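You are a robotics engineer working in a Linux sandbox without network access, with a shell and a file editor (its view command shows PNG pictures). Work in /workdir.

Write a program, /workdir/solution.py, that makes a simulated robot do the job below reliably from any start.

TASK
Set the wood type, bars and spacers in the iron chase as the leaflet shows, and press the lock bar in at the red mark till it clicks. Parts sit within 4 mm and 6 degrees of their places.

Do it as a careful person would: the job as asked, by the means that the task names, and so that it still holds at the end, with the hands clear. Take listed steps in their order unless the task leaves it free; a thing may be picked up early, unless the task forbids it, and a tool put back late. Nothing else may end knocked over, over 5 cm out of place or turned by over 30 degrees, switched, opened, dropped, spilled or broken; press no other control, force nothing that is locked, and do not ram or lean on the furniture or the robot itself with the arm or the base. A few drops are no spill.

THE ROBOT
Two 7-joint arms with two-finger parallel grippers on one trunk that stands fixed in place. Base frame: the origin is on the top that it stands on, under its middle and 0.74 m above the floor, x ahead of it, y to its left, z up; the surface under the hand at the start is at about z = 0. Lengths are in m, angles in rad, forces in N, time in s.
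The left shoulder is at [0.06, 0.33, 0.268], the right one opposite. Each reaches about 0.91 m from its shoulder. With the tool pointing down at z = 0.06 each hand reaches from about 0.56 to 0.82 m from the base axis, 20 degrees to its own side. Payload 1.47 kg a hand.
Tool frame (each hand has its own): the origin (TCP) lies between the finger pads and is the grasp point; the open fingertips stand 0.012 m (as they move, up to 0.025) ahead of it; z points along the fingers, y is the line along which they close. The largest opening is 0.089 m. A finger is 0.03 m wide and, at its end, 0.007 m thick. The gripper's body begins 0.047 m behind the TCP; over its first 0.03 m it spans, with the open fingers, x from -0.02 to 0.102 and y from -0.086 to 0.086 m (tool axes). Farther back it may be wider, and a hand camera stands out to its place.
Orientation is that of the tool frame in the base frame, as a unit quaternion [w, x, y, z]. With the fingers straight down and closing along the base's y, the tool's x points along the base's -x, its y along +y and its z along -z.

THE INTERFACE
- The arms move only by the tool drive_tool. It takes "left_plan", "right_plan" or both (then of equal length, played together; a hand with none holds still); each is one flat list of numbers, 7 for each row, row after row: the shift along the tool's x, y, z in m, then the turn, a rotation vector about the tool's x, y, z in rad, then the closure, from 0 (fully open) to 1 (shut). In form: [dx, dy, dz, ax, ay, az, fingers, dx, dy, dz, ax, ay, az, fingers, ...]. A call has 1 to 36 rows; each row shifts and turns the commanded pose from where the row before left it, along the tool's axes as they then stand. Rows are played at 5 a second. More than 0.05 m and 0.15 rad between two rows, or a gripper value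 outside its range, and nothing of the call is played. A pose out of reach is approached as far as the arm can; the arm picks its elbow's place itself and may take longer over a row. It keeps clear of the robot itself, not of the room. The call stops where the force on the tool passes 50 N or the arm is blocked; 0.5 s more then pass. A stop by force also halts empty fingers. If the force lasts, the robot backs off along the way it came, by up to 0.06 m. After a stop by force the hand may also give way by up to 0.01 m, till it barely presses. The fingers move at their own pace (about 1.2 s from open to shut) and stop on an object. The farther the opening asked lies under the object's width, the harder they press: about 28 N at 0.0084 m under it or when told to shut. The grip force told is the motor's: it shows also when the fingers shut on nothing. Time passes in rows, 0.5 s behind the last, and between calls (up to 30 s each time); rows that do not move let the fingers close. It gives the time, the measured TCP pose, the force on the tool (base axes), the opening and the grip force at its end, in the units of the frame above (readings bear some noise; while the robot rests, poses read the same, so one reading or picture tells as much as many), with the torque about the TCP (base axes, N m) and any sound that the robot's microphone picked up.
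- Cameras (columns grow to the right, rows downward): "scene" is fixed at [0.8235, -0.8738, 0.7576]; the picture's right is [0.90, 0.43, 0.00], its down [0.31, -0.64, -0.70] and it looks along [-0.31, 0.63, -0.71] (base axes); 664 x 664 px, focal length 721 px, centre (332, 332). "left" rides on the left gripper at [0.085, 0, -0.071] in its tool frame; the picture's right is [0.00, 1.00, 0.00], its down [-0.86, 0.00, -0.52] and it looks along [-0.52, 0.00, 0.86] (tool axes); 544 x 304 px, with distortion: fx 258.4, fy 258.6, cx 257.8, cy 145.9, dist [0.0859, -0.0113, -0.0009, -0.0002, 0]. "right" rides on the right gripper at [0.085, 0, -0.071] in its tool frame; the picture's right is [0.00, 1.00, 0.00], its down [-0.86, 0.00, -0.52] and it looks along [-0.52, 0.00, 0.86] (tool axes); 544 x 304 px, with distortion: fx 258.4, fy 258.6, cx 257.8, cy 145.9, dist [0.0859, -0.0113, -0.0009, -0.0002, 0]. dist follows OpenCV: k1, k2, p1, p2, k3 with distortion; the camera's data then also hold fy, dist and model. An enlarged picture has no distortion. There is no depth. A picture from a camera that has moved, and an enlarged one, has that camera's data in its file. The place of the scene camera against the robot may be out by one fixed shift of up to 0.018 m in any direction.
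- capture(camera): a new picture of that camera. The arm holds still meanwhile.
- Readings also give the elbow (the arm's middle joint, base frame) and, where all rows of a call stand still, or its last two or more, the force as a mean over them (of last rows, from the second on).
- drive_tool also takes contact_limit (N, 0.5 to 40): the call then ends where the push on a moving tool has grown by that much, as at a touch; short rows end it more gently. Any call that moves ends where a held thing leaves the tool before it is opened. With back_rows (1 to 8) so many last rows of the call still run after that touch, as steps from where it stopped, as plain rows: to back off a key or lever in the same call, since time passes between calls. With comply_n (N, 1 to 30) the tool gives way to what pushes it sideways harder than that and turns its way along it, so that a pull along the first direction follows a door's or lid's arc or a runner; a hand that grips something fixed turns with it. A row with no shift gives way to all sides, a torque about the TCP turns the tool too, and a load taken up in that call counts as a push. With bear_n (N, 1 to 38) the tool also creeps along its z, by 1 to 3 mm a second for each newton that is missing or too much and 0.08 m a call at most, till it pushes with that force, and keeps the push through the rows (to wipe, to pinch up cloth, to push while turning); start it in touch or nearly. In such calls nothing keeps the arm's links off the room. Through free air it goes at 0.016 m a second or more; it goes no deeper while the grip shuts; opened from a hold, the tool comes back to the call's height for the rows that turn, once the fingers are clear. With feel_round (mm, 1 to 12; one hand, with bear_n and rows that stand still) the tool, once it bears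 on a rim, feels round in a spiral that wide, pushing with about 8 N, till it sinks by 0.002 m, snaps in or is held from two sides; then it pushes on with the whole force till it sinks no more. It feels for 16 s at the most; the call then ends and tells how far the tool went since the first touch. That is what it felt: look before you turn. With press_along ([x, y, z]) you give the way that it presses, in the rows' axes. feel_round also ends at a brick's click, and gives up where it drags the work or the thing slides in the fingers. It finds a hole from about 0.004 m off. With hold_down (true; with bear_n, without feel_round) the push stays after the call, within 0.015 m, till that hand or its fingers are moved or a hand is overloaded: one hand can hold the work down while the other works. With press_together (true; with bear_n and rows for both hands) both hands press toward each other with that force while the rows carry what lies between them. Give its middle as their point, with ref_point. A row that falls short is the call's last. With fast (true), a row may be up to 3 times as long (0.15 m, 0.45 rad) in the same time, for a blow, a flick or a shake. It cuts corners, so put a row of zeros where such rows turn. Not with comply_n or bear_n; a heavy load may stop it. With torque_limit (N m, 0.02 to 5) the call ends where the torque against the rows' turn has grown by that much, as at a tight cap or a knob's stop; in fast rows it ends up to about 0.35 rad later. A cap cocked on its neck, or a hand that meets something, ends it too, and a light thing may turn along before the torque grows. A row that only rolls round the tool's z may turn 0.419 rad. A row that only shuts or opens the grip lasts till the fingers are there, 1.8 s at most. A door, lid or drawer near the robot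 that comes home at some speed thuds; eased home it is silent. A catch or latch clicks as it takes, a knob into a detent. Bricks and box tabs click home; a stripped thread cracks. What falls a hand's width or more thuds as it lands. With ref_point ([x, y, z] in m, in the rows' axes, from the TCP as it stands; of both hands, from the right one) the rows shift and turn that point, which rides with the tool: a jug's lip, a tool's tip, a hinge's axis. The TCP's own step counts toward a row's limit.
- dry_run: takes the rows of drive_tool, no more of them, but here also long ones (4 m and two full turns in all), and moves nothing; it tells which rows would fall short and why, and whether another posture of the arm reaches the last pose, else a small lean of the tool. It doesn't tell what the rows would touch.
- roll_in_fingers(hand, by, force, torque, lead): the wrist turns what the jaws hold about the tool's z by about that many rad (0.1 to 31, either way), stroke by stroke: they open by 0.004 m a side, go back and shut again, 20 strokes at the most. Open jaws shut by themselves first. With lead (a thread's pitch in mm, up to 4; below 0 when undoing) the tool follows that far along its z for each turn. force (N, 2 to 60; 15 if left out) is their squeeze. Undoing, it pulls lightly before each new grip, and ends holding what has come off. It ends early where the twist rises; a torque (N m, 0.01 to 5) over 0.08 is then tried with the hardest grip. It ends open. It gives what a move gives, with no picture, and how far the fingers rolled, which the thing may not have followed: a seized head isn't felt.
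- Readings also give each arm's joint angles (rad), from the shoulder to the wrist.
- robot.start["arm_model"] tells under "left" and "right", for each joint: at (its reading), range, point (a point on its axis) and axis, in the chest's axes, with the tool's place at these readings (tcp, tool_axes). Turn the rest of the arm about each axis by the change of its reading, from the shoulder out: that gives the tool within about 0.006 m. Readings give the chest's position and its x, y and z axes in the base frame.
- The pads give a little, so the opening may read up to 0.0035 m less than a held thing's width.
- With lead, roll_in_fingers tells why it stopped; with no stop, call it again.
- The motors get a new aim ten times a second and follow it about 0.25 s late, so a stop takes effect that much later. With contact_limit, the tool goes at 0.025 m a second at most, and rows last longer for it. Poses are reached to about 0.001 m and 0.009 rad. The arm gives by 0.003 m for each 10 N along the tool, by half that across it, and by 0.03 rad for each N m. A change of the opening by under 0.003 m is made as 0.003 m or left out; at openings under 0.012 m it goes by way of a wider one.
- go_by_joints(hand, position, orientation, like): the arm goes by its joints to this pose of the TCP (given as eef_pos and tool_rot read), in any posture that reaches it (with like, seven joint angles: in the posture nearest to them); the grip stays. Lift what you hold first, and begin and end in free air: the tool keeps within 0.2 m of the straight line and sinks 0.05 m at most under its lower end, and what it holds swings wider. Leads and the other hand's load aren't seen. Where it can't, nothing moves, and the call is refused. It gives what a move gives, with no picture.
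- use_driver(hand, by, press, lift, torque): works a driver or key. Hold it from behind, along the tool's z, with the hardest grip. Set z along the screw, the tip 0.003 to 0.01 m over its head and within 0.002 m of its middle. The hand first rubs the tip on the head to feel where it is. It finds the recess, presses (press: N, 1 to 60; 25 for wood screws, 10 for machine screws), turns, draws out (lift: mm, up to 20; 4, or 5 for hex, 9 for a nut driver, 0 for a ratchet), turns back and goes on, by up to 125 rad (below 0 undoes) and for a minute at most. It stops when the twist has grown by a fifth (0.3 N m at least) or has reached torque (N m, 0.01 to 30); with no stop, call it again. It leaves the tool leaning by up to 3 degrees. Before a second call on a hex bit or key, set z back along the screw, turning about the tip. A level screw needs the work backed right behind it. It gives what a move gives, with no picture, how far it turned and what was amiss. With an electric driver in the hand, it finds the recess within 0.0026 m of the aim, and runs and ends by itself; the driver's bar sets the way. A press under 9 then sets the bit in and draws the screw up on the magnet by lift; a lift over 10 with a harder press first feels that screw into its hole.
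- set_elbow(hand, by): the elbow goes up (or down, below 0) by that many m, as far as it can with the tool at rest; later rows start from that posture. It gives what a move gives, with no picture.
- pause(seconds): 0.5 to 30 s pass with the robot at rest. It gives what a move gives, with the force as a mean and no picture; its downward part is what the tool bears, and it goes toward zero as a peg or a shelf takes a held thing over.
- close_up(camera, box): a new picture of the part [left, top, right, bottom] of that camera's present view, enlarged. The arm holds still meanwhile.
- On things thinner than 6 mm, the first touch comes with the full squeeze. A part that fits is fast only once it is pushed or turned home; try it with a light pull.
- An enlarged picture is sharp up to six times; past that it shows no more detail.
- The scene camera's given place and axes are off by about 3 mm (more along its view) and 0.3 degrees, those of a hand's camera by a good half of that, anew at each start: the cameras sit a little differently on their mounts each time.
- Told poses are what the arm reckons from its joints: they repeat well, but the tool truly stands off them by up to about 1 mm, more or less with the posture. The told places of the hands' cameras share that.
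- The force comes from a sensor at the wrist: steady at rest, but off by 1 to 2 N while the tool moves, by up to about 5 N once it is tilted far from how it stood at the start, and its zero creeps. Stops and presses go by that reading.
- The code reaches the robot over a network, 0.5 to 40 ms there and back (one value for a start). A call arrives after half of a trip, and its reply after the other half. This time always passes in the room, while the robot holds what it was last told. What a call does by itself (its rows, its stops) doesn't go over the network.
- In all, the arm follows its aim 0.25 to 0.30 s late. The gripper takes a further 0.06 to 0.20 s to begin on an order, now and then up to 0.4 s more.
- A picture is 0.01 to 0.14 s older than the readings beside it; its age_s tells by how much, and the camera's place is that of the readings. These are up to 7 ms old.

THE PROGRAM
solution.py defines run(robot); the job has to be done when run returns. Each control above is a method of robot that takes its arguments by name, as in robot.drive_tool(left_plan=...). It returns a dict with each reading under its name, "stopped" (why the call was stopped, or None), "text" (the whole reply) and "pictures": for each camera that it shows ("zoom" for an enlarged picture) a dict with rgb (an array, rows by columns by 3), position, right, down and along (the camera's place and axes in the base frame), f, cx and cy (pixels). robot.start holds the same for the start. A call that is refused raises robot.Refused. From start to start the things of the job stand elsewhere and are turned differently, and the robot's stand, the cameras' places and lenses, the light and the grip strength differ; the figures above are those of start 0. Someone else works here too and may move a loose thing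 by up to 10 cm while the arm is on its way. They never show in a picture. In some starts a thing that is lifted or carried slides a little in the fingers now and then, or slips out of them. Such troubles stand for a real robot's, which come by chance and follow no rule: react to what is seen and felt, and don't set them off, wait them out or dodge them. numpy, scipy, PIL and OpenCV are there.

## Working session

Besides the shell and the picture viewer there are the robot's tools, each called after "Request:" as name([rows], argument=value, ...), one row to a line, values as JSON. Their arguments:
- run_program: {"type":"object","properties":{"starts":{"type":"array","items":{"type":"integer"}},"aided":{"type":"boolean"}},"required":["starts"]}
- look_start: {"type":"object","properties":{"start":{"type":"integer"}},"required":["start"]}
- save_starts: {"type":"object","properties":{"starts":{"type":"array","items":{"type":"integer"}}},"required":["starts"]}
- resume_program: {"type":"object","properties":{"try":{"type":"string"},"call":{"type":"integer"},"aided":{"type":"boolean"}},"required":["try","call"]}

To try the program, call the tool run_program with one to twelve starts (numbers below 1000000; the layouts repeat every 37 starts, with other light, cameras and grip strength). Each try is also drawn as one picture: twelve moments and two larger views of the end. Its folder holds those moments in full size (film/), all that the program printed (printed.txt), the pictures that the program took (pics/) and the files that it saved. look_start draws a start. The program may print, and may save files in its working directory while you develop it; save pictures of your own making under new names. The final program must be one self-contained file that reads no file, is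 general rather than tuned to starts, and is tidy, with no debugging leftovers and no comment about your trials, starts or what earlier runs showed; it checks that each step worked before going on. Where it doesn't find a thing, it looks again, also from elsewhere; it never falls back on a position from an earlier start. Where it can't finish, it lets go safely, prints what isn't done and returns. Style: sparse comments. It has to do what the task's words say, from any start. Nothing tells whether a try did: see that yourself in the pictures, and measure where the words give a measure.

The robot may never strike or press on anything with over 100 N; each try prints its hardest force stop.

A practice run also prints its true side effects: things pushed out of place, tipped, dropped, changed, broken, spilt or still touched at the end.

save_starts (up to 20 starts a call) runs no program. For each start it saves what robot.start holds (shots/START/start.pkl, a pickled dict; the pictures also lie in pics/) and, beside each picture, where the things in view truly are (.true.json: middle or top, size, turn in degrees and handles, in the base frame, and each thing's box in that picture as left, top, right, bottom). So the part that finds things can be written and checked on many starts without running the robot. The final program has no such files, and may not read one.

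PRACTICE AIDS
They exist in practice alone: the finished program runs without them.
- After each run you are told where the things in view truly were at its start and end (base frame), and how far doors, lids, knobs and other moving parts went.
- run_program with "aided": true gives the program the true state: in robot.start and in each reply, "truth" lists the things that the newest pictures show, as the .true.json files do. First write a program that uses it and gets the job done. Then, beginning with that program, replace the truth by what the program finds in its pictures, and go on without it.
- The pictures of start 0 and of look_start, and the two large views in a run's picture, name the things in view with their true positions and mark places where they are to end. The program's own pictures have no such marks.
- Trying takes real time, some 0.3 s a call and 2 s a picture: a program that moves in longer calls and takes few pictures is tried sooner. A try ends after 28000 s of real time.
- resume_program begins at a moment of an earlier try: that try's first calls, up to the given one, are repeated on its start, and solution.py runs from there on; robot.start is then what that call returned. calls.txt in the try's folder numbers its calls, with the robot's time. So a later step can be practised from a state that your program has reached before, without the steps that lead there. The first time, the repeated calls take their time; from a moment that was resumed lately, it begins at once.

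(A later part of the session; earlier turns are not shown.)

```bash
cd /workdir; cat src/45_things* src/50_find* src/55_hunt*
```

```text
# ---------------------------------------------------------------- the things of the job

ANY, LIGHTER, DARKER, IRON = (0, 0, 0), (0.3, 0.6, 0.1), (-0.3, -0.6, -0.1), (-0.3, -1, 0.9)
INKED, AMBER, BROWN, RED = (-0.7, -0.3, 0), (0.7, 0, -0.7), (0.4, -0.4, -0.6), (0.5, -0.9, 0)

# The chase's frame lies on the middle of its floor: x along the rows, y away from the red mark.
RIM, HALF_ROW, HALF_DEPTH = 13 * MM, 75 * MM, 81 * MM
CHASE_BODY = box([-89, -95, -5], [89, 95, 13])
WALLS = [box([-89, -95, -5], [-75, 95, 13]), box([75, -95, -5], [89, 95, 13]),
         box([-89, -95, -5], [89, -81, 13]), box([-89, 81, -5], [89, 95, 13])]
BRASS = [box([side * 76, -80, 0], [side * 88.5, -61, 13.1]) for side in (-1, 1)]
CHASE_OUTSIDE = Shape(WALLS, silhouette(CHASE_BODY, IRON, 4))
CHASE = Shape(WALLS, [row for row in silhouette(CHASE_BODY, DARKER, 4) if row[0][2] > 0],
              outline(rectangle(-75, -81, 75, 81), 0, LIGHTER, 4),
              outline(rectangle(-75, -81, 75, 81), 13, LIGHTER, 4, rim=True),
              outline(rectangle(-40.3, -92.3, 40.3, -83.7), 13, RED))

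# Width of each block and the mirrored face of its letter as seen from above, in mm.
TYPE = {
    "O": (26.8, "0,20.7 -3.9,20.3 -7.7,18.6 -10.3,15.4 -11.5,11 -11.5,-11 -10.3,-15.4 -7.7,-18.6 -3.9,-20.3 0,-20.7 "
                "3.9,-20.3 7.7,-18.6 10.3,-15.4 11.5,-11 11.5,11 10.3,15.4 7.7,18.6 3.9,20.3 | "
                "0,13.4 1.7,12.6 2.3,10.5 2.3,-10.5 1.7,-12.6 0,-13.4 -1.7,-12.6 -2.3,-10.5 -2.3,10.5 -1.7,12.6"),
    "P": (26.8, "-1.7,20.7 -6.1,19.7 -9,17.6 -10.9,13.6 -11.4,10.4 -11.4,5.9 -10.2,0.3 -8.6,-2 -6.1,-3.5 -2,-4.2 "
                "2.2,-4.2 2.2,-20.7 11.4,-20.7 11.4,20.7 | 2.2,13.2 2.2,3.2 -0.8,3.5 -2.1,5.5 -2.1,10.7 -0.8,12.9"),
    "E": (23.2, "9.7,20.7 -9,20.7 -9,12.9 0.2,12.9 0.2,4.5 -8.6,4.5 -8.6,-3.2 0.2,-3.2 0.2,-12.8 -9.7,-12.8 "
                "-9.7,-20.7 9.7,-20.7"),
    "N": (27.0, "-11.5,20.7 -11.5,-20.7 -2.3,-20.7 2.2,-1 2.6,-20.7 11.5,-20.7 11.5,20.7 2.3,20.7 -2.2,1 -2.6,20.7"),
    "S": (26.6, "1.7,20.7 -2.2,20.6 -7,19.1 -9.8,16 -10.9,12.4 -11,8.8 -1.8,8.8 -1.7,12.1 0.3,13.4 2.3,12 2,9.6 "
                "-6.9,1.3 -10.3,-3.2 -11.4,-6.7 -11.3,-11.1 -9.6,-16.6 -7,-19.3 -2.2,-20.7 4.3,-20.2 7.9,-18.6 "
                "10.4,-15.4 11.3,-11.2 11.3,-5.3 2.4,-5.3 2.3,-11.8 0,-13.5 -2.1,-12 -2.2,-8 1.2,-3.4 7.1,1.6 "
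                "10.1,5.2 11.2,8.5 11.1,12.6 9.5,16.9 6.5,19.5"),
    "T": (24.7, "10.3,20.7 -10.3,20.7 -10.3,12.9 -4.7,12.9 -4.7,-20.7 4.7,-20.7 4.7,12.9 10.3,12.9"),
    "U": (26.7, "-11.4,20.7 -11.4,-10.8 -10.5,-14.8 -7.9,-18.5 -4.2,-20.3 0,-20.7 4.2,-20.3 7.9,-18.5 10.5,-14.8 "
                "11.4,-10.8 11.4,20.7 2.4,20.7 2.4,-10.7 1.6,-12.7 0,-13.3 -1.6,-12.7 -2.4,-10.7 -2.4,20.7"),
    "D": (27.1, "11.6,20.7 -2.6,20.7 -6.1,19.9 -9,18.2 -10.8,15.4 -11.6,11.5 -11.6,-11.5 -10.6,-15.4 -8.6,-18.4 "
                "-6.1,-19.9 -2.6,-20.7 11.6,-20.7 | 2.3,13.5 2.3,-13.5 -0.8,-13.3 -2.3,-11.3 -2.3,11.3 -0.8,13.3"),
    "I": (14.0, "-4.5,20.7 -4.5,-20.7 4.5,-20.7 4.5,20.7"),
}


def skin(solid, spacing=4 * MM):
    """Points spread over the faces of a box, with the faces' normals and the area that each stands for."""
    (T, half), rows = solid, []
    counts = np.round(2 * half / spacing)
    for i, side in product(range(3), (-1, 1)):
        ticks = [h * (2 * np.arange(n) + 1 - n) / n for h, n in zip(half, counts)]
        ticks[i] = [side * half[i]]
        area = np.delete(2 * half / counts, i).prod()
        rows += [(apply(T, point), side * np.eye(3)[i], area) for point in product(*ticks)]
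    return [np.array(x) for x in zip(*rows)]


class Kind:
    """A sort of part, in a frame at its middle whose axes are those of the chase once it is set."""

    def __init__(self, name, size):
        self.name, self.size, self.half = name, np.array(size) * MM, np.array(size) * MM / 2
        self.letter, self.long, self.two_way = name in TYPE, size[0] > 100, name not in tuple("PESTUD")
        self.material = {"spacer": "pale", "bar": "brown", "lock": "red"}.get(name, "amber")
        x, y, z = np.array(size) / 2
        self.solids = [box([-x, -y, -z], [x, y, z])]
        body = box([-x, -y, -z], [x, y, z - 3 * self.letter])
        if self.letter:
            self.face = [np.array([xy.split(",") for xy in loop.split()], float) for loop in TYPE[name][1].split("|")]
            relief = box([*self.face[0].min(0), z - 3], [*self.face[0].max(0), z])
            edges = [outline(loop, z, INKED, 2.5) for loop in self.face]
            self.shape, self.top = Shape([body, relief], silhouette(body, AMBER), *edges), Shape([body, relief], *edges)
            self.grid = np.array(list(product(np.arange(-x + 0.3, x, 0.8), np.arange(-y + 0.3, y, 0.8), [z]))) * MM
            self.inked = self.inks(self.grid[:, 0], self.grid[:, 1])
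            self.margins = np.array(list(product(np.linspace(-0.6 * x, 0.6 * x, 7), (0.7 - y, y - 0.7), [z - 3]))) * MM, UP
        elif name == "lock":
            self.solids = [box([-x, -y, -z], [x, y, 13 - z]), box([-40, -6, 13 - z], [40, 6, z])]
            body = self.solids[1]
            self.shape = self.top = Shape(self.solids, silhouette(body, RED, 2),
                                          outline(rectangle(-x, -y, x, y), 13 - z, ANY, 4))
        else:
            self.shape = self.top = Shape(self.solids, silhouette(body, BROWN if self.long else ANY),
                                          outline(rectangle(-x, -y, x, y), z, ANY, 6 if self.long else 3))
        self.skin = skin(body)

    def inks(self, x, y, blur=MM):
        """How much ink the letter's face has at these places."""
        sheet = np.zeros((400, 400), np.float32)
        cv2.fillPoly(sheet, [np.round(loop * 5 + 200).astype(np.int32) for loop in self.face], 1)
        sheet = cv2.blur(sheet, (round(blur / MM * 5),) * 2)
        return ndimage.map_coordinates(sheet, [y / MM * 5 + 200, x / MM * 5 + 200], order=1)


KINDS = {name: Kind(name, (width, 45, 23)) for name, (width, _) in TYPE.items()}
KINDS.update(spacer=Kind("spacer", (21, 45, 17)), bar=Kind("bar", (148, 16, 17)), lock=Kind("lock", (148, 20, 22)))

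# ---------------------------------------------------------------- finding things

CELL = 2 * MM
HALF_TURN = pose(rotation=np.pi * UP)
ON_SIDE = pose(rotation=np.pi / 2 * Y_AXIS)


class Part:
    def __init__(self, kind, T, score=1.0):
        self.kind, self.T, self.score = kind, T, score

    @property
    def place(self):
        return self.T[:3, 3]

    @property
    def solids(self):
        return moved(self.T, self.kind.solids)

    @property
    def toppled(self):
        return tilt_of(self.T) > 35 * DEG


def solids_of(parts):
    return [solid for part in parts for solid in part.solids]


def stencil_axes(reach, angle, cell=CELL):
    """The x and y, in mm, of a square stencil's cells in a frame turned by the angle."""
    y, x = np.mgrid[-reach:reach + 1, -reach:reach + 1] * cell / MM
    return x * np.cos(angle) + y * np.sin(angle), y * np.cos(angle) - x * np.sin(angle)


def within(x, y, half_x, half_y):
    return ramp(np.abs(x), half_x + 1, half_x - 1) * ramp(np.abs(y), half_y + 1, half_y - 1)


def contrast(plus, minus):
    return plus / plus.sum() - minus / minus.sum()


def stencil(name, angle):
    """The kernels, one a layer, that answer to a thing seen from above."""
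    if name in TYPE:
        x, y = stencil_axes(16, angle)
        ink = KINDS[name].inks(x * MM, y * MM)
        return [contrast(ink, within(x, y, KINDS[name].half[0] / MM + 3, 25.5) * (1 - ink))]
    if name == "spacer":
        x, y = stencil_axes(14, angle)
        down, right = np.gradient(within(x, y, 10.5, 22.5))
        total, inside = np.hypot(down, right).sum(), within(x, y, 6, 18)
        return [down / total, right / total, -0.7 * inside / inside.sum()]
    if name == "chase":
        x, y = stencil_axes(32, angle, 2.5 * CELL)
        body, mark = within(x, y, 89, 95), within(x, y + 88, 40, 6)
        return [contrast(body - within(x, y, 75, 81), within(x, y, 105, 111) - within(x, y, 93, 99)), 0.5 * mark / mark.sum()]
    length, width = {"bar": (74, 8), "lock": (40, 6)}[name]
    x, y = stencil_axes(max(length, width) // 2 + 8, angle)
    ends = within(x, y, length + 9, width) - within(x, y, length + 2, width)
    flanks = within(x, y, length, width + 10) - within(x, y, length, width + 4)
    return [contrast(within(x, y, length, width), ends / ends.sum() + flanks / flanks.sum())]


@lru_cache(None)
def stencils(names, step):
    labels = [(name, angle * DEG) for name in names
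              for angle in range(0, 360 if name in ("P", "E", "T", "U", "chase") else 180, step)]
    return labels, np.array([stencil(*label) for label in labels], np.float32)


class Ground:
    """A picture laid out on a level plane round a point."""

    def __init__(self, picture, middle, radius, wanted, cell=CELL):
        ticks = np.arange(-radius, radius, cell)
        x, y = np.meshgrid(middle[0] + ticks, middle[1] + ticks)
        points = np.dstack([x, y, np.full_like(x, middle[2])])
        seen = picture.shows(points)
        crop = (ndimage.find_objects(seen.astype(np.uint8)) or [np.s_[:2, :2]])[0]
        self.picture, self.points, self.seen, self.cell = picture, points[crop], seen[crop], cell
        self.wanted = self.seen & wanted(self.points)
        self.blur = 0.4 * cell * picture.f / np.linalg.norm(middle - picture.origin)

    def layer(self, name, width=0.0):
        values = self.picture.read(cv2.GaussianBlur(self.picture.layers[name], (0, 0), self.blur), self.points)
        return ndimage.gaussian_filter(values * self.seen, width / self.cell)

    def search(self, names, step, layers, allowed, least):
        """The local best matches of the things' stencils as (score, name, pose), the best first."""
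        labels, kernels = stencils(tuple(names), step)
        reach = kernels.shape[-1] // 2
        padded = np.pad(np.array(layers, np.float32), ((0, 0), (reach, reach), (reach, reach)))
        windows = np.lib.stride_tricks.sliding_window_view(padded, kernels.shape[1:])[0]
        best, which = np.zeros(self.seen.shape), np.zeros(self.seen.shape, int)
        cells = np.argwhere(allowed & self.wanted)
        for first in range(0, len(cells), 300):
            at = tuple(cells[first:first + 300].T)
            scores = windows[at].reshape(len(at[0]), -1) @ kernels.reshape(len(labels), -1).T
            best[at], which[at] = scores.max(1), scores.argmax(1)
        tops = zip(*np.nonzero((best > least) & (best == ndimage.maximum_filter(best, 9))))
        found = [(best[at], labels[which[at]][0], pose(self.points[at], labels[which[at]][1] * UP)) for at in tops]
        return sorted(found, key=lambda seed: -seed[0])

    def seeds(self):
        layer = self.layer
        slope = np.array(np.gradient(layer("sheen"))) * ndimage.binary_erosion(self.seen)
        slope /= np.hypot(np.hypot(*slope), 0.05)
        return (self.search(TYPE, 10, [layer("ink")], (layer("amber", 12 * MM) > 0.02) & (layer("ink", 8 * MM) > 0.15), 0.4)
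                + self.search(["bar"], 3, [layer("brown")], layer("brown", 3 * MM) > 0.6, 0.45)
                + self.search(["lock"], 5, [layer("red")], layer("red", 2 * MM) > 0.5, 0.45)
                + self.search(["spacer"], 6, [*slope, np.hypot(*slope)], layer("pale", 6 * MM) > 0.8, 0.3)[:5])


def likeness(kind, T, pictures, others):
    """How well the pictures show this letter's face at the pose; None if the face is turned away."""
    points, scores = apply(T, kind.grid), []
    for picture in pictures:
        keep = picture.shows(points) & ~hidden(points, picture.origin, others)
        if keep.mean() > 0.7 and unit(picture.origin - T[:3, 3]) @ T[:3, 2] > 0.35:
            red, inked = picture.read(picture.values, points[keep])[:, 0], kind.inked[keep]
            ink = ramp(red / np.percentile(red, 25), 2.3, 1.1)
            scores.append(np.mean((ink - ink.mean()) * (inked - inked.mean())) / (ink.std() * inked.std() + 0.003))
    return np.mean(scores) if scores else None


def colouring(kind, T, pictures, others, surface=None):
    """The share of the part's faces in view that have its colour."""
    points, normals = surface or kind.skin[:2]
    points, normals, values = apply(T, points), normals @ T[:3, :3].T, [np.zeros(1)]
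    for picture in pictures:
        keep = (np.sum(unit(picture.origin - points) * normals, 1) > 0.3) & picture.shows(points)
        keep[keep] = ~hidden(points[keep], picture.origin, moved(T, kind.shape.solids) + others)
        if keep.any():
            values.append(picture.read(picture.layers[kind.material], points[keep]))
    return np.concatenate(values).mean() if len(values) > 1 else 0.5


def judge(kind, T, pictures, others=(), shape=None):
    """A score from 0 to 1 for the claim that such a part lies at the pose."""
    others, shape = near(T[:3, 3], others, 0.11), shape or kind.shape
    share, count = support(shape, T, pictures, others)
    looks = likeness(kind, T, pictures, others) if kind.letter else None
    looks = colouring(kind, T, pictures, others) if looks is None else looks
    return min(share, looks + 0.1) * min(1.0, count / (0.3 * len(shape.points)))


def read_letter(kind, T, pictures, others):
    """Which letter the block at the pose is and which way round, judged in the picture that shows it best."""
    def sharpness(picture):
        ray = picture.origin - T[:3, 3]
        return picture.shows(apply(T, kind.grid)).mean() ** 4 * picture.f * (ray @ T[:3, 2]) / (ray @ ray)

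    best = [max(pictures, key=sharpness)]
    seen = fit(kind.shape, T, best, (1.5, 1), others)
    claims = [(KINDS[name], flip) for name in TYPE for flip in (np.eye(4), HALF_TURN)[:1 if KINDS[name].two_way else 2]]
    claims.sort(key=lambda claim: -(likeness(claim[0], seen @ claim[1], best, others) or 0))
    scores = [likeness(kind, fit(kind.shape, seen @ flip, best, (1.5, 1), others), best, others) or 0
              for kind, flip in claims[:3]]
    kind, flip = claims[np.argmax(scores)]
    return kind, T @ flip


def showing(kind, T, pictures):
    return [picture for picture in pictures if picture.shows(apply(T, kind.shape.points)).mean() > 0.3]


def settle(kind, T, pictures, others, reaches=(4, 3, 2, 1.5, 1)):
    """Refines a guess, reading a letter anew, and scores it."""
    others = near(T[:3, 3], others, 0.11)
    T = fit(kind.shape, T, pictures, reaches, others)
    if kind.letter and likeness(kind, T, pictures, others) is not None:
        kind, T = read_letter(kind, T, pictures, others)
        T = fit(kind.shape, T, pictures, (1.5, 1, 1), others)
    return Part(kind, T, judge(kind, T, pictures, others))


def grow(kind, top, picture, pictures, others):
    """Makes a part of a seed, whose height one picture leaves open."""
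    T = shifted(top, -(np.abs(top[2, :3]) @ kind.half) * UP)
    heights = T[2, 3] + np.arange(-12, 13, 4) * MM
    T = fit(kind.shape, T, [picture], (5, 4, 3), near(top[:3, 3], others, 0.11), LEVEL)
    pictures, ray = showing(kind, T, pictures), unit(T[:3, 3] - picture.origin)
    if not pictures:
        return Part(kind, T, 0.0)
    tries = [shifted(T, ray * (height - T[2, 3]) / ray[2]) for height in heights]
    T = max(tries, key=lambda T: support(kind.shape, T, pictures, reach=2.5)[0])
    return settle(kind, T, pictures, others)


def laid_flat(part, picture, pictures, fixed):
    """The part lying flat on what is under it, or None if the pictures do not bear that out."""
    T, kind, ray = part.T, part.kind, unit(part.place - picture.origin)
    axis = np.abs(T[2, :3]).argmax()
    up, rise = T[:3, axis] * np.sign(T[2, axis]), ground_under(part.place, fixed) + kind.half[axis] - T[2, 3]
    if abs(rise) > (6 if len(pictures) > 1 else 20) * MM or up[2] < np.cos(14 * DEG):
        return None
    T = pose(part.place + ray * rise / ray[2], turn(unit(np.cross(up, UP)) * np.arccos(min(up[2], 1))) @ T[:3, :3])
    T = fit(kind.shape, T, pictures, (3, 2, 1.5, 1, 1), near(part.place, fixed, 0.11), FLAT)
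    flat = Part(kind, T, judge(kind, T, pictures, fixed))
    return flat if flat.score > max(part.score - 0.18, 0.45) and clearance(flat.solids, fixed) > -2.5 * MM else None


def resting(part, picture, pictures, fixed, others):
    """The part as it rests on what is known, or None if it cannot lie there."""
    if part.score < 0.45 or clearance(part.solids, fixed) < -5 * MM:
        return None
    flat = laid_flat(part, picture, showing(part.kind, part.T, pictures), fixed)
    borne = clearance(part.solids, [solid for solid in fixed if solid[0][2, 2] > 0.99] + others) < 5 * MM
    # Grain and paint on the board look much like a spacer's edges, so a spacer has to be plain to see.
    if part.kind.name == "spacer":
        return flat if flat and flat.score > 0.7 else part if borne and part.score > 0.85 else None
    return flat or (part if borne else None)


def find_parts(pictures, middle, radius, fixed, wanted):
    """The parts that the pictures show lying more or less flat round a point, apart from the fixed solids."""
    parts = []
    seeds = [(seed, picture) for picture in pictures for seed in Ground(picture, middle, radius, wanted).seeds()]
    seeds.sort(key=lambda x: (x[0][1] == "spacer", -x[0][0]))
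    for (_, name, top), picture in seeds:
        known = solids_of(part for part in parts if part.score > 0.68)
        if near(top[:3, 3] - 5 * MM * UP, known + fixed, 3 * MM):
            continue
        part = grow(KINDS[name], top, picture, pictures, fixed + known)
        if name == "spacer" and part.score < 0.8:
            part = max(part, grow(part.kind, top @ ON_SIDE, picture, pictures, fixed + known), key=lambda x: x.score)
        part = resting(part, picture, pictures, fixed, known)
        rivals = [other for other in parts if part and clearance(part.solids, other.solids) < -4 * MM]
        if part and all(part.score > other.score for other in rivals):
            parts = [other for other in parts if other not in rivals] + [part]
    return parts


# ---------------------------------------------------------------- finding what has tumbled

FACE_ABOUT = pose([0, 0, -3 * MM], np.pi * Y_AXIS)


class Comparison:
    """A picture beside what the known things alone would show: how much of a material, and how much black."""

    def __init__(self, picture, material, scenery, parts):
        self.picture, rays, self.stacks = picture, picture.rays, {}
        self.seen = np.dstack([picture.layers[material], picture.layers["iron"]])
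        self.depth, self.known = np.ones(rays.shape[:2], np.float32), np.zeros_like(self.seen)
        things = [(solid, stuff, None) for stuff, solids in scenery.items() for solid in solids]
        for solid, stuff, part in things + [(part.solids[0], part.kind.material, part) for part in parts]:
            corners = picture.pixels(apply(solid[0], CORNERS * solid[1]))[:, ::-1].clip(0, 9999).astype(int)
            crop = tuple(map(slice, corners.min(0), corners.max(0) + 2)) if part else np.s_[:, :]
            depth, colour = entry(picture.origin, rays[crop], solid), (stuff == material, stuff == "iron")
            nearer = depth < self.depth[crop]
            if part and part.kind.letter:
                x, y, z = apply(inverse(part.T), picture.origin + depth[nearer, None] * rays[crop][nearer]).T
                ink = part.kind.inks(x, y) * (z > part.kind.half[2] - 3 * MM)
                colour = np.c_[colour[0] * (1 - ink), ink]
            self.depth[crop][nearer], self.known[crop][nearer] = depth[nearer], colour

    def blurred(self, layer, width):
        return cv2.GaussianBlur(layer, (0, 0), width * self.picture.f / np.median(self.depth))

    def surprises(self):
        """Places where much more of the material is seen than is known, as (how much, point behind it)."""
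        excess = np.maximum(self.seen - cv2.dilate(self.known, np.ones((3, 3))), 0)[..., 0] * self.picture.free
        excess = self.blurred(excess, 6 * MM)
        peaks = (excess > 0.22) & (excess == cv2.dilate(excess, np.ones((31, 31))))
        return zip(excess[peaks], self.picture.origin + self.depth[peaks, None] * self.picture.rays[peaks])

    def gain(self, points, normals, ink, blur):
        """How much better the picture is explained with each set of surface points."""
        if blur not in self.stacks:
            seen = self.blurred(self.seen, blur)
            amiss = np.sum((seen - self.blurred(self.known, blur)) ** 2, 2)
            depth = cv2.dilate(self.depth, np.ones((3, 3))) * np.pad(self.picture.free[1:-1, 1:-1], 1)
            self.stacks[blur] = np.dstack([seen, amiss, depth])
        rays = self.picture.origin.astype(np.float32) - points
        distance = np.sqrt(np.einsum("npi,npi->np", rays, rays))
        material, black, amiss, depth = np.moveaxis(self.picture.read(self.stacks[blur], points), -1, 0)
        area = np.maximum(np.einsum("npi,npi->np", rays, normals), 0) / distance * (distance < depth + 2 * MM)
        return np.sum(area * (amiss - (material + ink - 1) ** 2 - (black - ink) ** 2), 1)


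class Search:
    """Finds the pose, lying anyhow near a point, in which a part explains the pictures best."""

    def __init__(self, kind, point, comparisons, solids):
        self.kind, self.point, self.comparisons = kind, point, comparisons
        points, normals, areas = kind.skin
        if kind.letter:
            fine = skin(kind.solids[0], 2.3 * MM)
            points, normals, areas = (np.r_[a[normals[:, 2] < 1], b[fine[1][:, 2] == 1]] for a, b in zip(kind.skin, fine))
            points[:, 2] -= (normals[:, 2] == 1) * 3 * MM * (1 - kind.inks(*points.T[:2]))
        self.points, self.areas, self.on_top = points.astype(np.float32), areas / (4 * MM) ** 2, normals[:, 2] == 1
        self.normals = (normals * self.areas[:, None]).astype(np.float32)
        self.corner, ticks = point[:2] - 0.14, np.arange(0, 0.28, CELL)
        above = np.dstack([*np.meshgrid(*(self.corner[:, None] + ticks)), np.full((len(ticks),) * 2, 0.1)])
        ground = 0.1 - np.min([entry(above, -UP, solid) for solid in near(point, solids, 0.15)], 0)
        self.ground = cv2.erode(ground.astype(np.float32), np.ones((3, 3)))

    def merit(self, turns, places, blur=MM):
        R, areas = turns.astype(np.float32).transpose(0, 2, 1), self.areas
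        at, normals = self.points @ R + places[:, None].astype(np.float32), self.normals @ R
        ink = self.on_top * self.kind.inks(*self.points.T[:2], 3 * blur) if self.kind.letter else 0
        gap = (at[..., 2] - sample(self.ground, (at[..., :2] - self.corner) / CELL)) / MM
        sunk, afloat, lying = np.maximum(-gap - 1, 0) @ areas, np.maximum(gap.min(1) - 3, 0), np.exp(-gap ** 2) @ areas
        return sum(each.gain(at, normals, ink, blur) for each in self.comparisons) - 0.5 * sunk - 2 * afloat + 0.2 * lying

    def merit_of(self, T):
        return self.merit(T[None, :3, :3], T[None, :3, 3])[0]

    def best(self):
        rng, count, cube = np.random.default_rng(0), 3000, Rotation.create_group("O")
        level = Rotation.from_rotvec(np.outer(rng.uniform(0, 7, count), UP)) * cube[rng.integers(24, size=count)]
        turns = (Rotation.from_rotvec(rng.normal(size=(count, 3)) * rng.choice([0, 0.3], (count, 1))) * level).as_matrix()
        toward = unit(np.mean([each.picture.origin for each in self.comparisons], 0) - self.point)
        places = self.point + np.outer(rng.uniform(5, 35, count) * MM, toward) + rng.normal(size=(count, 3)) * 7 * MM
        scores = self.merit(turns, places, 3 * MM)
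        for kept, spread, blur in [(80, 1, 3)] * 8 + [(40, 0.6, 2)] * 8 + [(16, 0.35, 1)] * 8 + [(8, 0.15, 1)] * 5:
            brood = 800 // kept
            parents = np.repeat(np.argsort(-scores)[:kept], brood)
            steps = rng.normal(size=(800, 6)) * rng.uniform(0, spread, (800, 1))
            steps[::brood] = 0
            turns = Rotation.from_rotvec(0.27 * steps[:, :3]).as_matrix() @ turns[parents]
            places = places[parents] + 4 * MM * steps[:, 3:]
            scores = self.merit(turns, places, blur * MM)
            best = scores.reshape(kept, brood).argmax(1) + np.arange(0, 800, brood)
            turns, places, scores = turns[best], places[best], scores[best]
        return pose(places[scores.argmax()], turns[scores.argmax()])


def hunt(kind, pictures, scenery, parts, wanted):
    """Looks for a part lying anyhow where the pictures show more of its material than the known things have."""
    comparisons = [Comparison(picture, kind.material, scenery, parts) for picture in pictures]
    solids = [solid for group in scenery.values() for solid in group] + solids_of(parts)
    points, found = [], []
    for _, point in sorted((x for each in comparisons for x in each.surprises()), key=lambda x: -x[0]):
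        if len(points) < 3 and wanted(point) and all(np.linalg.norm(point - other) > 0.035 for other in points):
            points.append(point)
    for search in (Search(kind, point, comparisons, solids) for point in points):
        T = search.best()
        if not kind.letter and T[2, 2] < 0:
            T = T @ ON_SIDE @ ON_SIDE
        views, others = showing(kind, T, pictures), near(T[:3, 3], solids, 0.11)
        if search.merit_of(T) < 25 or not views:
            continue
        for way in [T, T @ FACE_ABOUT, T @ HALF_TURN][:1 + kind.letter + (not kind.two_way)]:
            way = fit(kind.shape, way, views, (2, 1.5, 1, 1), others)
            part = Part(kind, way, judge(kind, way, views, others))
            if not part.toppled:
                part = settle(kind, way, views, others, ())
            part = laid_flat(part, views[0], views, solids) or part
            if part.score > 0.45 and clearance(part.solids, solids) > -5 * MM:
                found.append((part.score + search.merit_of(part.T) / 250, part))
    return max(found, key=lambda x: x[0])[1] if found else None
```

```bash
cd /workdir; cat src/60_bench* src/70_grips*
```

```text
# ---------------------------------------------------------------- the workplace

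# What stands round the chase, in the frame that the chase has at first.
TABLE = box([-900, -900, -60], [900, 900, -14])
BOARD = box([-390, -122, -14], [390, 152, -5])
LEAFLET = moved(pose([0, 0.168, -0.014], [-37 * DEG, 0, 0]), [box([-130, 0, 0], [334, 150, 290])])
PAINTS = box([-900, 290, -14], [900, 900, 220])
ROOM = [TABLE, BOARD, PAINTS, *LEAFLET]
OVER_LOOSE_PARTS = box([-900, -900, -14], [900, 900, 19])
FLOOR = box([-75, -81, -5], [75, 81, 0])

SIGHT = CAMERA_MOUNT[:3, :3] @ unit(np.array([0, -0.12, 1]))


def corners_of(boxes, grow=0.0):
    return np.vstack([apply(T, CORNERS * (half + grow)) for T, half in boxes])


class Bench:
    """Moves the hand about, takes its pictures and keeps what they tell of the things on the table."""

    def __init__(self, robot):
        self.robot, self.arm, self.eye = robot, Arm(robot, "right"), Eye()
        self.lens = robot.start["pictures"]["right"]
        self.room, self.chase, self.loose, self.set, self.held = None, None, [], {}, None
        self.misses, self.surveyed = [], False

    @property
    def fixed(self):
        return [] if self.room is None else moved(self.room, ROOM) + moved(self.chase, [FLOOR, *WALLS])

    @property
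    def scenery(self):
        """The fixed solids by what they are made of."""
        return {"plain": moved(self.room, [TABLE, PAINTS, *LEAFLET]), "pale": moved(self.room, [BOARD]),
                "iron": moved(self.chase, [FLOOR, *WALLS]), "amber": moved(self.chase, BRASS)}

    def solids(self, but=None):
        return self.fixed + solids_of(part for part in [*self.loose, *self.set.values()] if part is not but)

    def near_chase(self, point, margin):
        return np.all(np.abs(apply(inverse(self.chase), point)[:2]) < CHASE_BODY[1][:2] + margin)

    def travel(self, goal, exact=True):
        """Takes the hand over all that may lie about, no higher than it must, to a pose in free air."""
        arm = self.arm
        solids = self.solids() + ([] if self.room is None else moved(self.room, [OVER_LOOSE_PARTS]))
        body = hand_boxes(max(arm.opening, arm.asked)) + (self.held.solids if self.held else [])
        for rise in (0, 0.01, 0.02, 0.035, 0.06, 0.1, 0.15, 0.22):
            top = max(arm.aim[2, 3], goal[2, 3]) + rise
            up, over = (shifted(T, (top - T[2, 3]) * UP) for T in (arm.aim, goal))
            if all(clearance(moved(T, body), solids) > 5 * MM for T in arm.way(up, over, 0.015, True)):
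                break
        rising = arm.way(arm.aim, up, 0.03) + [up] if top > arm.aim[2, 3] + MM else []
        sinking = [over] + arm.way(over, goal, 0.03) if top > goal[2, 3] + MM else []
        if arm.play(rising + arm.way(up, over, 0.03, True) + sinking + [goal]):
            raise Trouble("the hand was stopped on its way")
        if exact:
            arm.arrive(goal)

    def shoot(self, points=None, masked=True):
        """An enlarged picture that holds the points, or the whole view."""
        lens = self.lens
        size = np.array(lens["rgb"].shape[1::-1])
        low, high = np.zeros(2), size
        if points is not None:
            seen = apply(inverse(self.arm.measured @ CAMERA_MOUNT @ self.eye.offset), points)
            rays = seen[:, :2] / np.maximum(seen[:, 2:], 0.01)
            bulge = 1 + lens["dist"][0] * np.minimum(np.sum(rays ** 2, 1, keepdims=True), 1.5)
            pixels = [lens["cx"], lens["cy"]] + lens["f"] * rays * bulge
            low, high = np.clip(pixels.min(0), 0, size - 50), np.clip(pixels.max(0), 50, size)
        reply = self.robot.close_up(camera="right", box=[int(x) for x in (*low, *high)])
        return Picture(reply["pictures"]["zoom"], self.eye, self.arm.measured[:3, 3], self.arm.opening, masked)

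    def viewpoints(self, target, distance, heading, lean=0.0, offsets=((0, 0, 0),)):
        """Tool poses, turned and leaning as near to the wish as may be, from which the camera sees the target."""
        solids = self.solids()
        options = product(np.arange(-180, 180, 20) * DEG, np.array([0, 15, 30, 42, -15, -30]) * DEG)
        for spin, tilt in sorted(options, key=lambda x: abs(x[0]) + 5 * abs(x[1] - lean)):
            R = pointing_down(heading + spin, tilt)
            eye = target - distance * R @ SIGHT
            poses = [pose(eye + offset - R @ CAMERA_MOUNT[:3, 3], R) for offset in offsets]
            if all(self.arm.posture(T) is not None and clearance(moved(T, hand_boxes(OPEN)), solids) > 0.02 for T in poses):
                return poses
        return []

    def views(self, poses, points=None):
        pictures = []
        self.arm.asked = OPEN
        for T in sorted(poses, key=lambda T: apart(T, self.arm.aim)[0]):
            self.travel(T, exact=False)
            if T[2, 3] > 0.12 and not pictures:
                self.arm.straighten()
            pictures.append(self.shoot(points))
        return pictures

    def two_views(self, target, distance, heading, lean, points=None):
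        across = 0.27 * distance * np.array([-np.sin(heading), np.cos(heading), 0])
        return self.views(self.viewpoints(target, distance, heading, lean, (across, -across)), points)

    def nearer(self, heading):
        """The heading or its opposite, whichever is nearer to the tool's."""
        return heading + np.pi * (abs(wrap(heading - heading_of(self.arm.aim))) > np.pi / 2)

    def spot_chase(self):
        for x, y in ((0.47, 0.0), (0.42, 0.2), (0.42, -0.2), (0.3, 0.0)) * 2:
            middle = np.r_[self.arm.shoulder[:2] + (x, y), 0.027]
            for picture in self.views(self.viewpoints(middle, 0.5, self.arm.azimuth(middle), 15 * DEG)):
                self.eye.balance(picture)
                ground = Ground(picture, middle, 0.5, lambda points: True, 2.5 * CELL)
                layers = [ground.layer("iron"), ground.layer("red")]
                for _, _, top in ground.search(["chase"], 5, layers, ground.layer("iron", 0.06) > 0.12, 0.65):
                    yield shifted(top, -RIM * UP)

    def find_chase(self):
        """Finds the chase, and learns from it and from the fingertips how the camera sits."""
        for guess in self.spot_chase():
            self.room = self.chase = guess
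            of_chase, heading = [], heading_of(guess)
            for spin, distance in ((0, 0.24), (0, 0.16), (90, 0.3), (180, 0.24), (-75, 0.32)):
                poses = self.viewpoints(apply(guess, RIM * UP), distance, heading + spin * DEG)
                of_chase += self.views(poses, corners_of(moved(guess, [CHASE_BODY]), 12 * MM))
            for T in self.viewpoints(apply(guess, [0, -0.25, 0]), 0.22, heading - 90 * DEG):
                self.travel(T)
            tips = [apply(self.arm.measured, [0, side * OPEN / 2, tip_ahead(OPEN)]) for side in (-1, 1)]
            of_fingers = [self.shoot(tip + CORNERS * 20 * MM, masked=False) for tip in tips]
            self.room = self.chase = calibrate(self.eye, guess, of_chase, of_fingers)
            if support(CHASE, self.chase, of_chase)[0] > 0.55 and self.feel_floor():
                return
            self.room, self.eye.offset = None, np.eye(4)
        raise Trouble("the chase was not found")

    def feel_floor(self):
        """Touches the floor of the empty chase, and corrects its height and the camera's by that."""
        arm = self.arm
        arm.fingers(0)
        touch = pose(self.chase[:3, 3] + tip_ahead(0) * UP, pointing_down(heading_of(self.chase)))
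        self.travel(shifted(touch, 0.025 * UP))
        felt = (not arm.creep(shifted(touch, 4 * MM * UP))) and arm.creep(shifted(touch, -4 * MM * UP), 0.7 * MM, 3.0)
        error = arm.measured[2, 3] - touch[2, 3]
        arm.line(shifted(touch, 0.03 * UP))
        if felt:
            self.room = self.chase = shifted(self.chase, error * UP)
            self.eye.offset = shifted(self.eye.offset, -error * CAMERA_MOUNT[2, :3])
        return felt

    def move_chase(self, T):
        for part in self.set.values():
            part.T = T @ inverse(self.chase) @ part.T
        self.chase = T

    def shows_chase(self, pictures, T, others=()):
        return support(CHASE, T, pictures, solids_of(self.set.values()) + list(others), 1.5)[0] > 0.45

    def follow_chase(self, pictures):
        """Fits the chase anew; tells whether it is where it was thought to be, or nearly."""
        T = fit(CHASE, self.chase, pictures, (2, 1.5, 1, 0.8, 0.6), solids_of(self.set.values()), FLAT)
        found = self.shows_chase(pictures, T)
        if found:
            self.move_chase(T)
        return found

    def view_chase(self, margin=5 * MM):
        return self.two_views(apply(self.chase, RIM * UP), 0.22, self.nearer(heading_of(self.chase)), 30 * DEG,
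                              corners_of(moved(self.chase, [CHASE_BODY]), margin))

    def find_chase_again(self):
        for guess in self.spot_chase():
            self.move_chase(shifted(guess, (self.room[2, 3] - guess[2, 3]) * UP))
            pictures = self.view_chase(15 * MM)
            self.move_chase(fit(CHASE_OUTSIDE, self.chase, pictures, (12, 9, 6, 5, 4, 3, 2), held=FLAT))
            if self.follow_chase(pictures):
                return pictures
        raise Trouble("the chase was not found again")

    def wanting(self, least):
        """How many of each kind are neither set nor seen this well."""
        have = [*self.set.values(), *(part for part in self.loose if part.score >= least)]
        return Counter(slot.kind for slot in SLOTS) - Counter(part.kind for part in have)

    def note(self, part, sure):
        """Takes a part that was seen into the list of loose ones."""
        rivals = [other for other in self.loose if clearance(part.solids, other.solids) < -4 * MM]
        misled = part.score < 0.8 and sum(np.linalg.norm(part.place - miss) < 0.015 for miss in self.misses) > 1
        if not misled and (sure or not rivals):
            self.loose = [other for other in self.loose if other not in rivals] + [part]

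    def look(self, target, heading, distance=0.22, lean=15 * DEG):
        """Looks at a place from two sides and renews what is known of the loose parts at its height."""
        pictures = self.two_views(target, distance, heading, lean)
        middle = np.r_[target[:2], max(self.chase[2, 3] + 15 * MM, target[2] + 8 * MM)]

        def in_view(part):
            corners = corners_of(part.solids)
            return (pictures and corners[:, 2].max() > middle[2] - 15 * MM
                    and all(picture.shows(corners).mean() > 0.7 for picture in pictures))

        def wanted(points):
            return (apply(inverse(self.room), points)[..., 1] < 0.18) & (np.abs(points - middle).max(-1) < distance)

        found = find_parts(pictures, middle, distance, self.fixed + solids_of(self.set.values()), wanted)
        self.loose = [part for part in self.loose if not in_view(part)]
        for part in found:
            self.note(part, in_view(part))
        for kind in [kind for kind in self.wanting(0.62) if self.surveyed and not kind.long][:2]:
            known = [*self.set.values(), *(part for part in self.loose if part.score >= 0.62)]
            if part := hunt(kind, pictures, self.scenery, known, wanted):
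                self.note(part, all(clearance(part.solids, other.solids) > -4 * MM for other in known))
        # Of a kind that is seen more often than it is needed, the doubtful ones are dropped.
        self.loose = [part for part in self.loose if part.kind in self.wanting(part.score + 1e-9)
                      or part.score > 0.7 and part.kind.name != "spacer"]
        return pictures

    def look_round(self, place, spin=0.0):
        self.look(place, self.nearer(heading_of(self.room) + spin), 0.29)

# ---------------------------------------------------------------- grips

HOVER = 0.04
LEANS = np.array([0, 15, -15, 30, -30, 36, -36, 44, -44, 54, -54]) * DEG
SKEWS = np.array([0, 15, -15, 30, -30, 45, -45]) * DEG
MARGINS = np.array([2.2, 4, 7, 11, 15]) * MM
PAD = np.array(list(product(np.arange(-13, 14, 2), [0], -np.arange(2, 30, 2)))) * MM


class Grip:
    """A tool pose in a part's frame, with the width that the fingers hold; they may come at the part askew."""

    def __init__(self, tip, x, z, width, skew=(0, 0, 0)):
        self.T = pose(tip - tip_ahead(width) * z, np.column_stack([x, np.cross(z, x), z]))
        self.width, self.approach = width, pose(rotation=skew) @ self.T


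def backed(T, distance):
    return T @ pose([0, 0, -distance])


def setting_grip(kind, depth, side):
    """From above across the row, with the fingers clear of the side that goes against the neighbour."""
    along = 0 if kind.long else FINGER_HALF_WIDTH + 1.5 * MM - kind.half[0]
    return Grip(np.array([along, 0, kind.half[2] - depth]), side * X_AXIS, -UP, 2 * kind.solids[-1][1][1])


def rough_grips(part):
    """Grips for a part however it lies, as (cost, grip)."""
    (body, half), up = part.kind.shape.solids[0], part.T[2, :3]
    upright = np.eye(3)[np.abs(up).argmax()]
    for across, width in zip((X_AXIS, Y_AXIS), 2 * half):
        if abs(across @ up) > 0.45 or width > 0.06:
            continue
        down = unit(across * (across @ up) - up)
        aside, bottom = np.cross(across, down), np.abs(down) @ half
        reach = np.abs(aside) @ half
        for lean, along, margin in product(LEANS, np.linspace(-0.8, 0.8, 9) * reach, MARGINS):
            z = turn(across * lean) @ down
            tip = body[:3, 3] + along * aside + (bottom - margin - FINGER_HALF_WIDTH * abs(np.sin(lean))) * down
            pad = tip - body[:3, 3] + PAD @ np.array([np.cross(across, z), across, z])
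            touching = pad[np.all(np.abs(pad) < half, 1)]
            if len(touching) < 10:
                continue
            cost = abs(lean) / 0.5 + 30 / len(touching) + np.linalg.norm(touching.mean(0)) / 0.02
            central = not part.kind.long and len(touching) > 35 and abs(touching.mean(0) @ aside) < 5 * MM
            for side, skew in product((1, -1), SKEWS if central else SKEWS[:1]):
                yield cost + abs(skew) / 0.15, Grip(tip, side * np.cross(across, z), z, width, skew * upright)


def best_opening(bench, part, tool, width):
    """The opening that leaves the fingers most room on their way in, or None if there is too little."""
    if any(bench.arm.posture(T) is None for T in (tool, backed(tool, HOVER))):
        return None
    others = near(part.place, bench.solids(but=part), 0.2)
    if clearance(moved(tool, hand_boxes(width)), others) < 1.5 * MM:
        return None
    rooms = {}
    for opening in width + np.array([18, 26, 13, 9, 6]) * MM:
        hand = [solid for back in (0, HOVER / 2) for solid in moved(backed(tool, back), hand_boxes(opening))]
        rooms[opening] = min(clearance(hand, others), clearance(hand, part.solids) - MM)
        if rooms[opening] > 4 * MM:
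            return opening
    opening = max(rooms, key=rooms.get)
    return opening if rooms[opening] > 1.5 * MM else None
```

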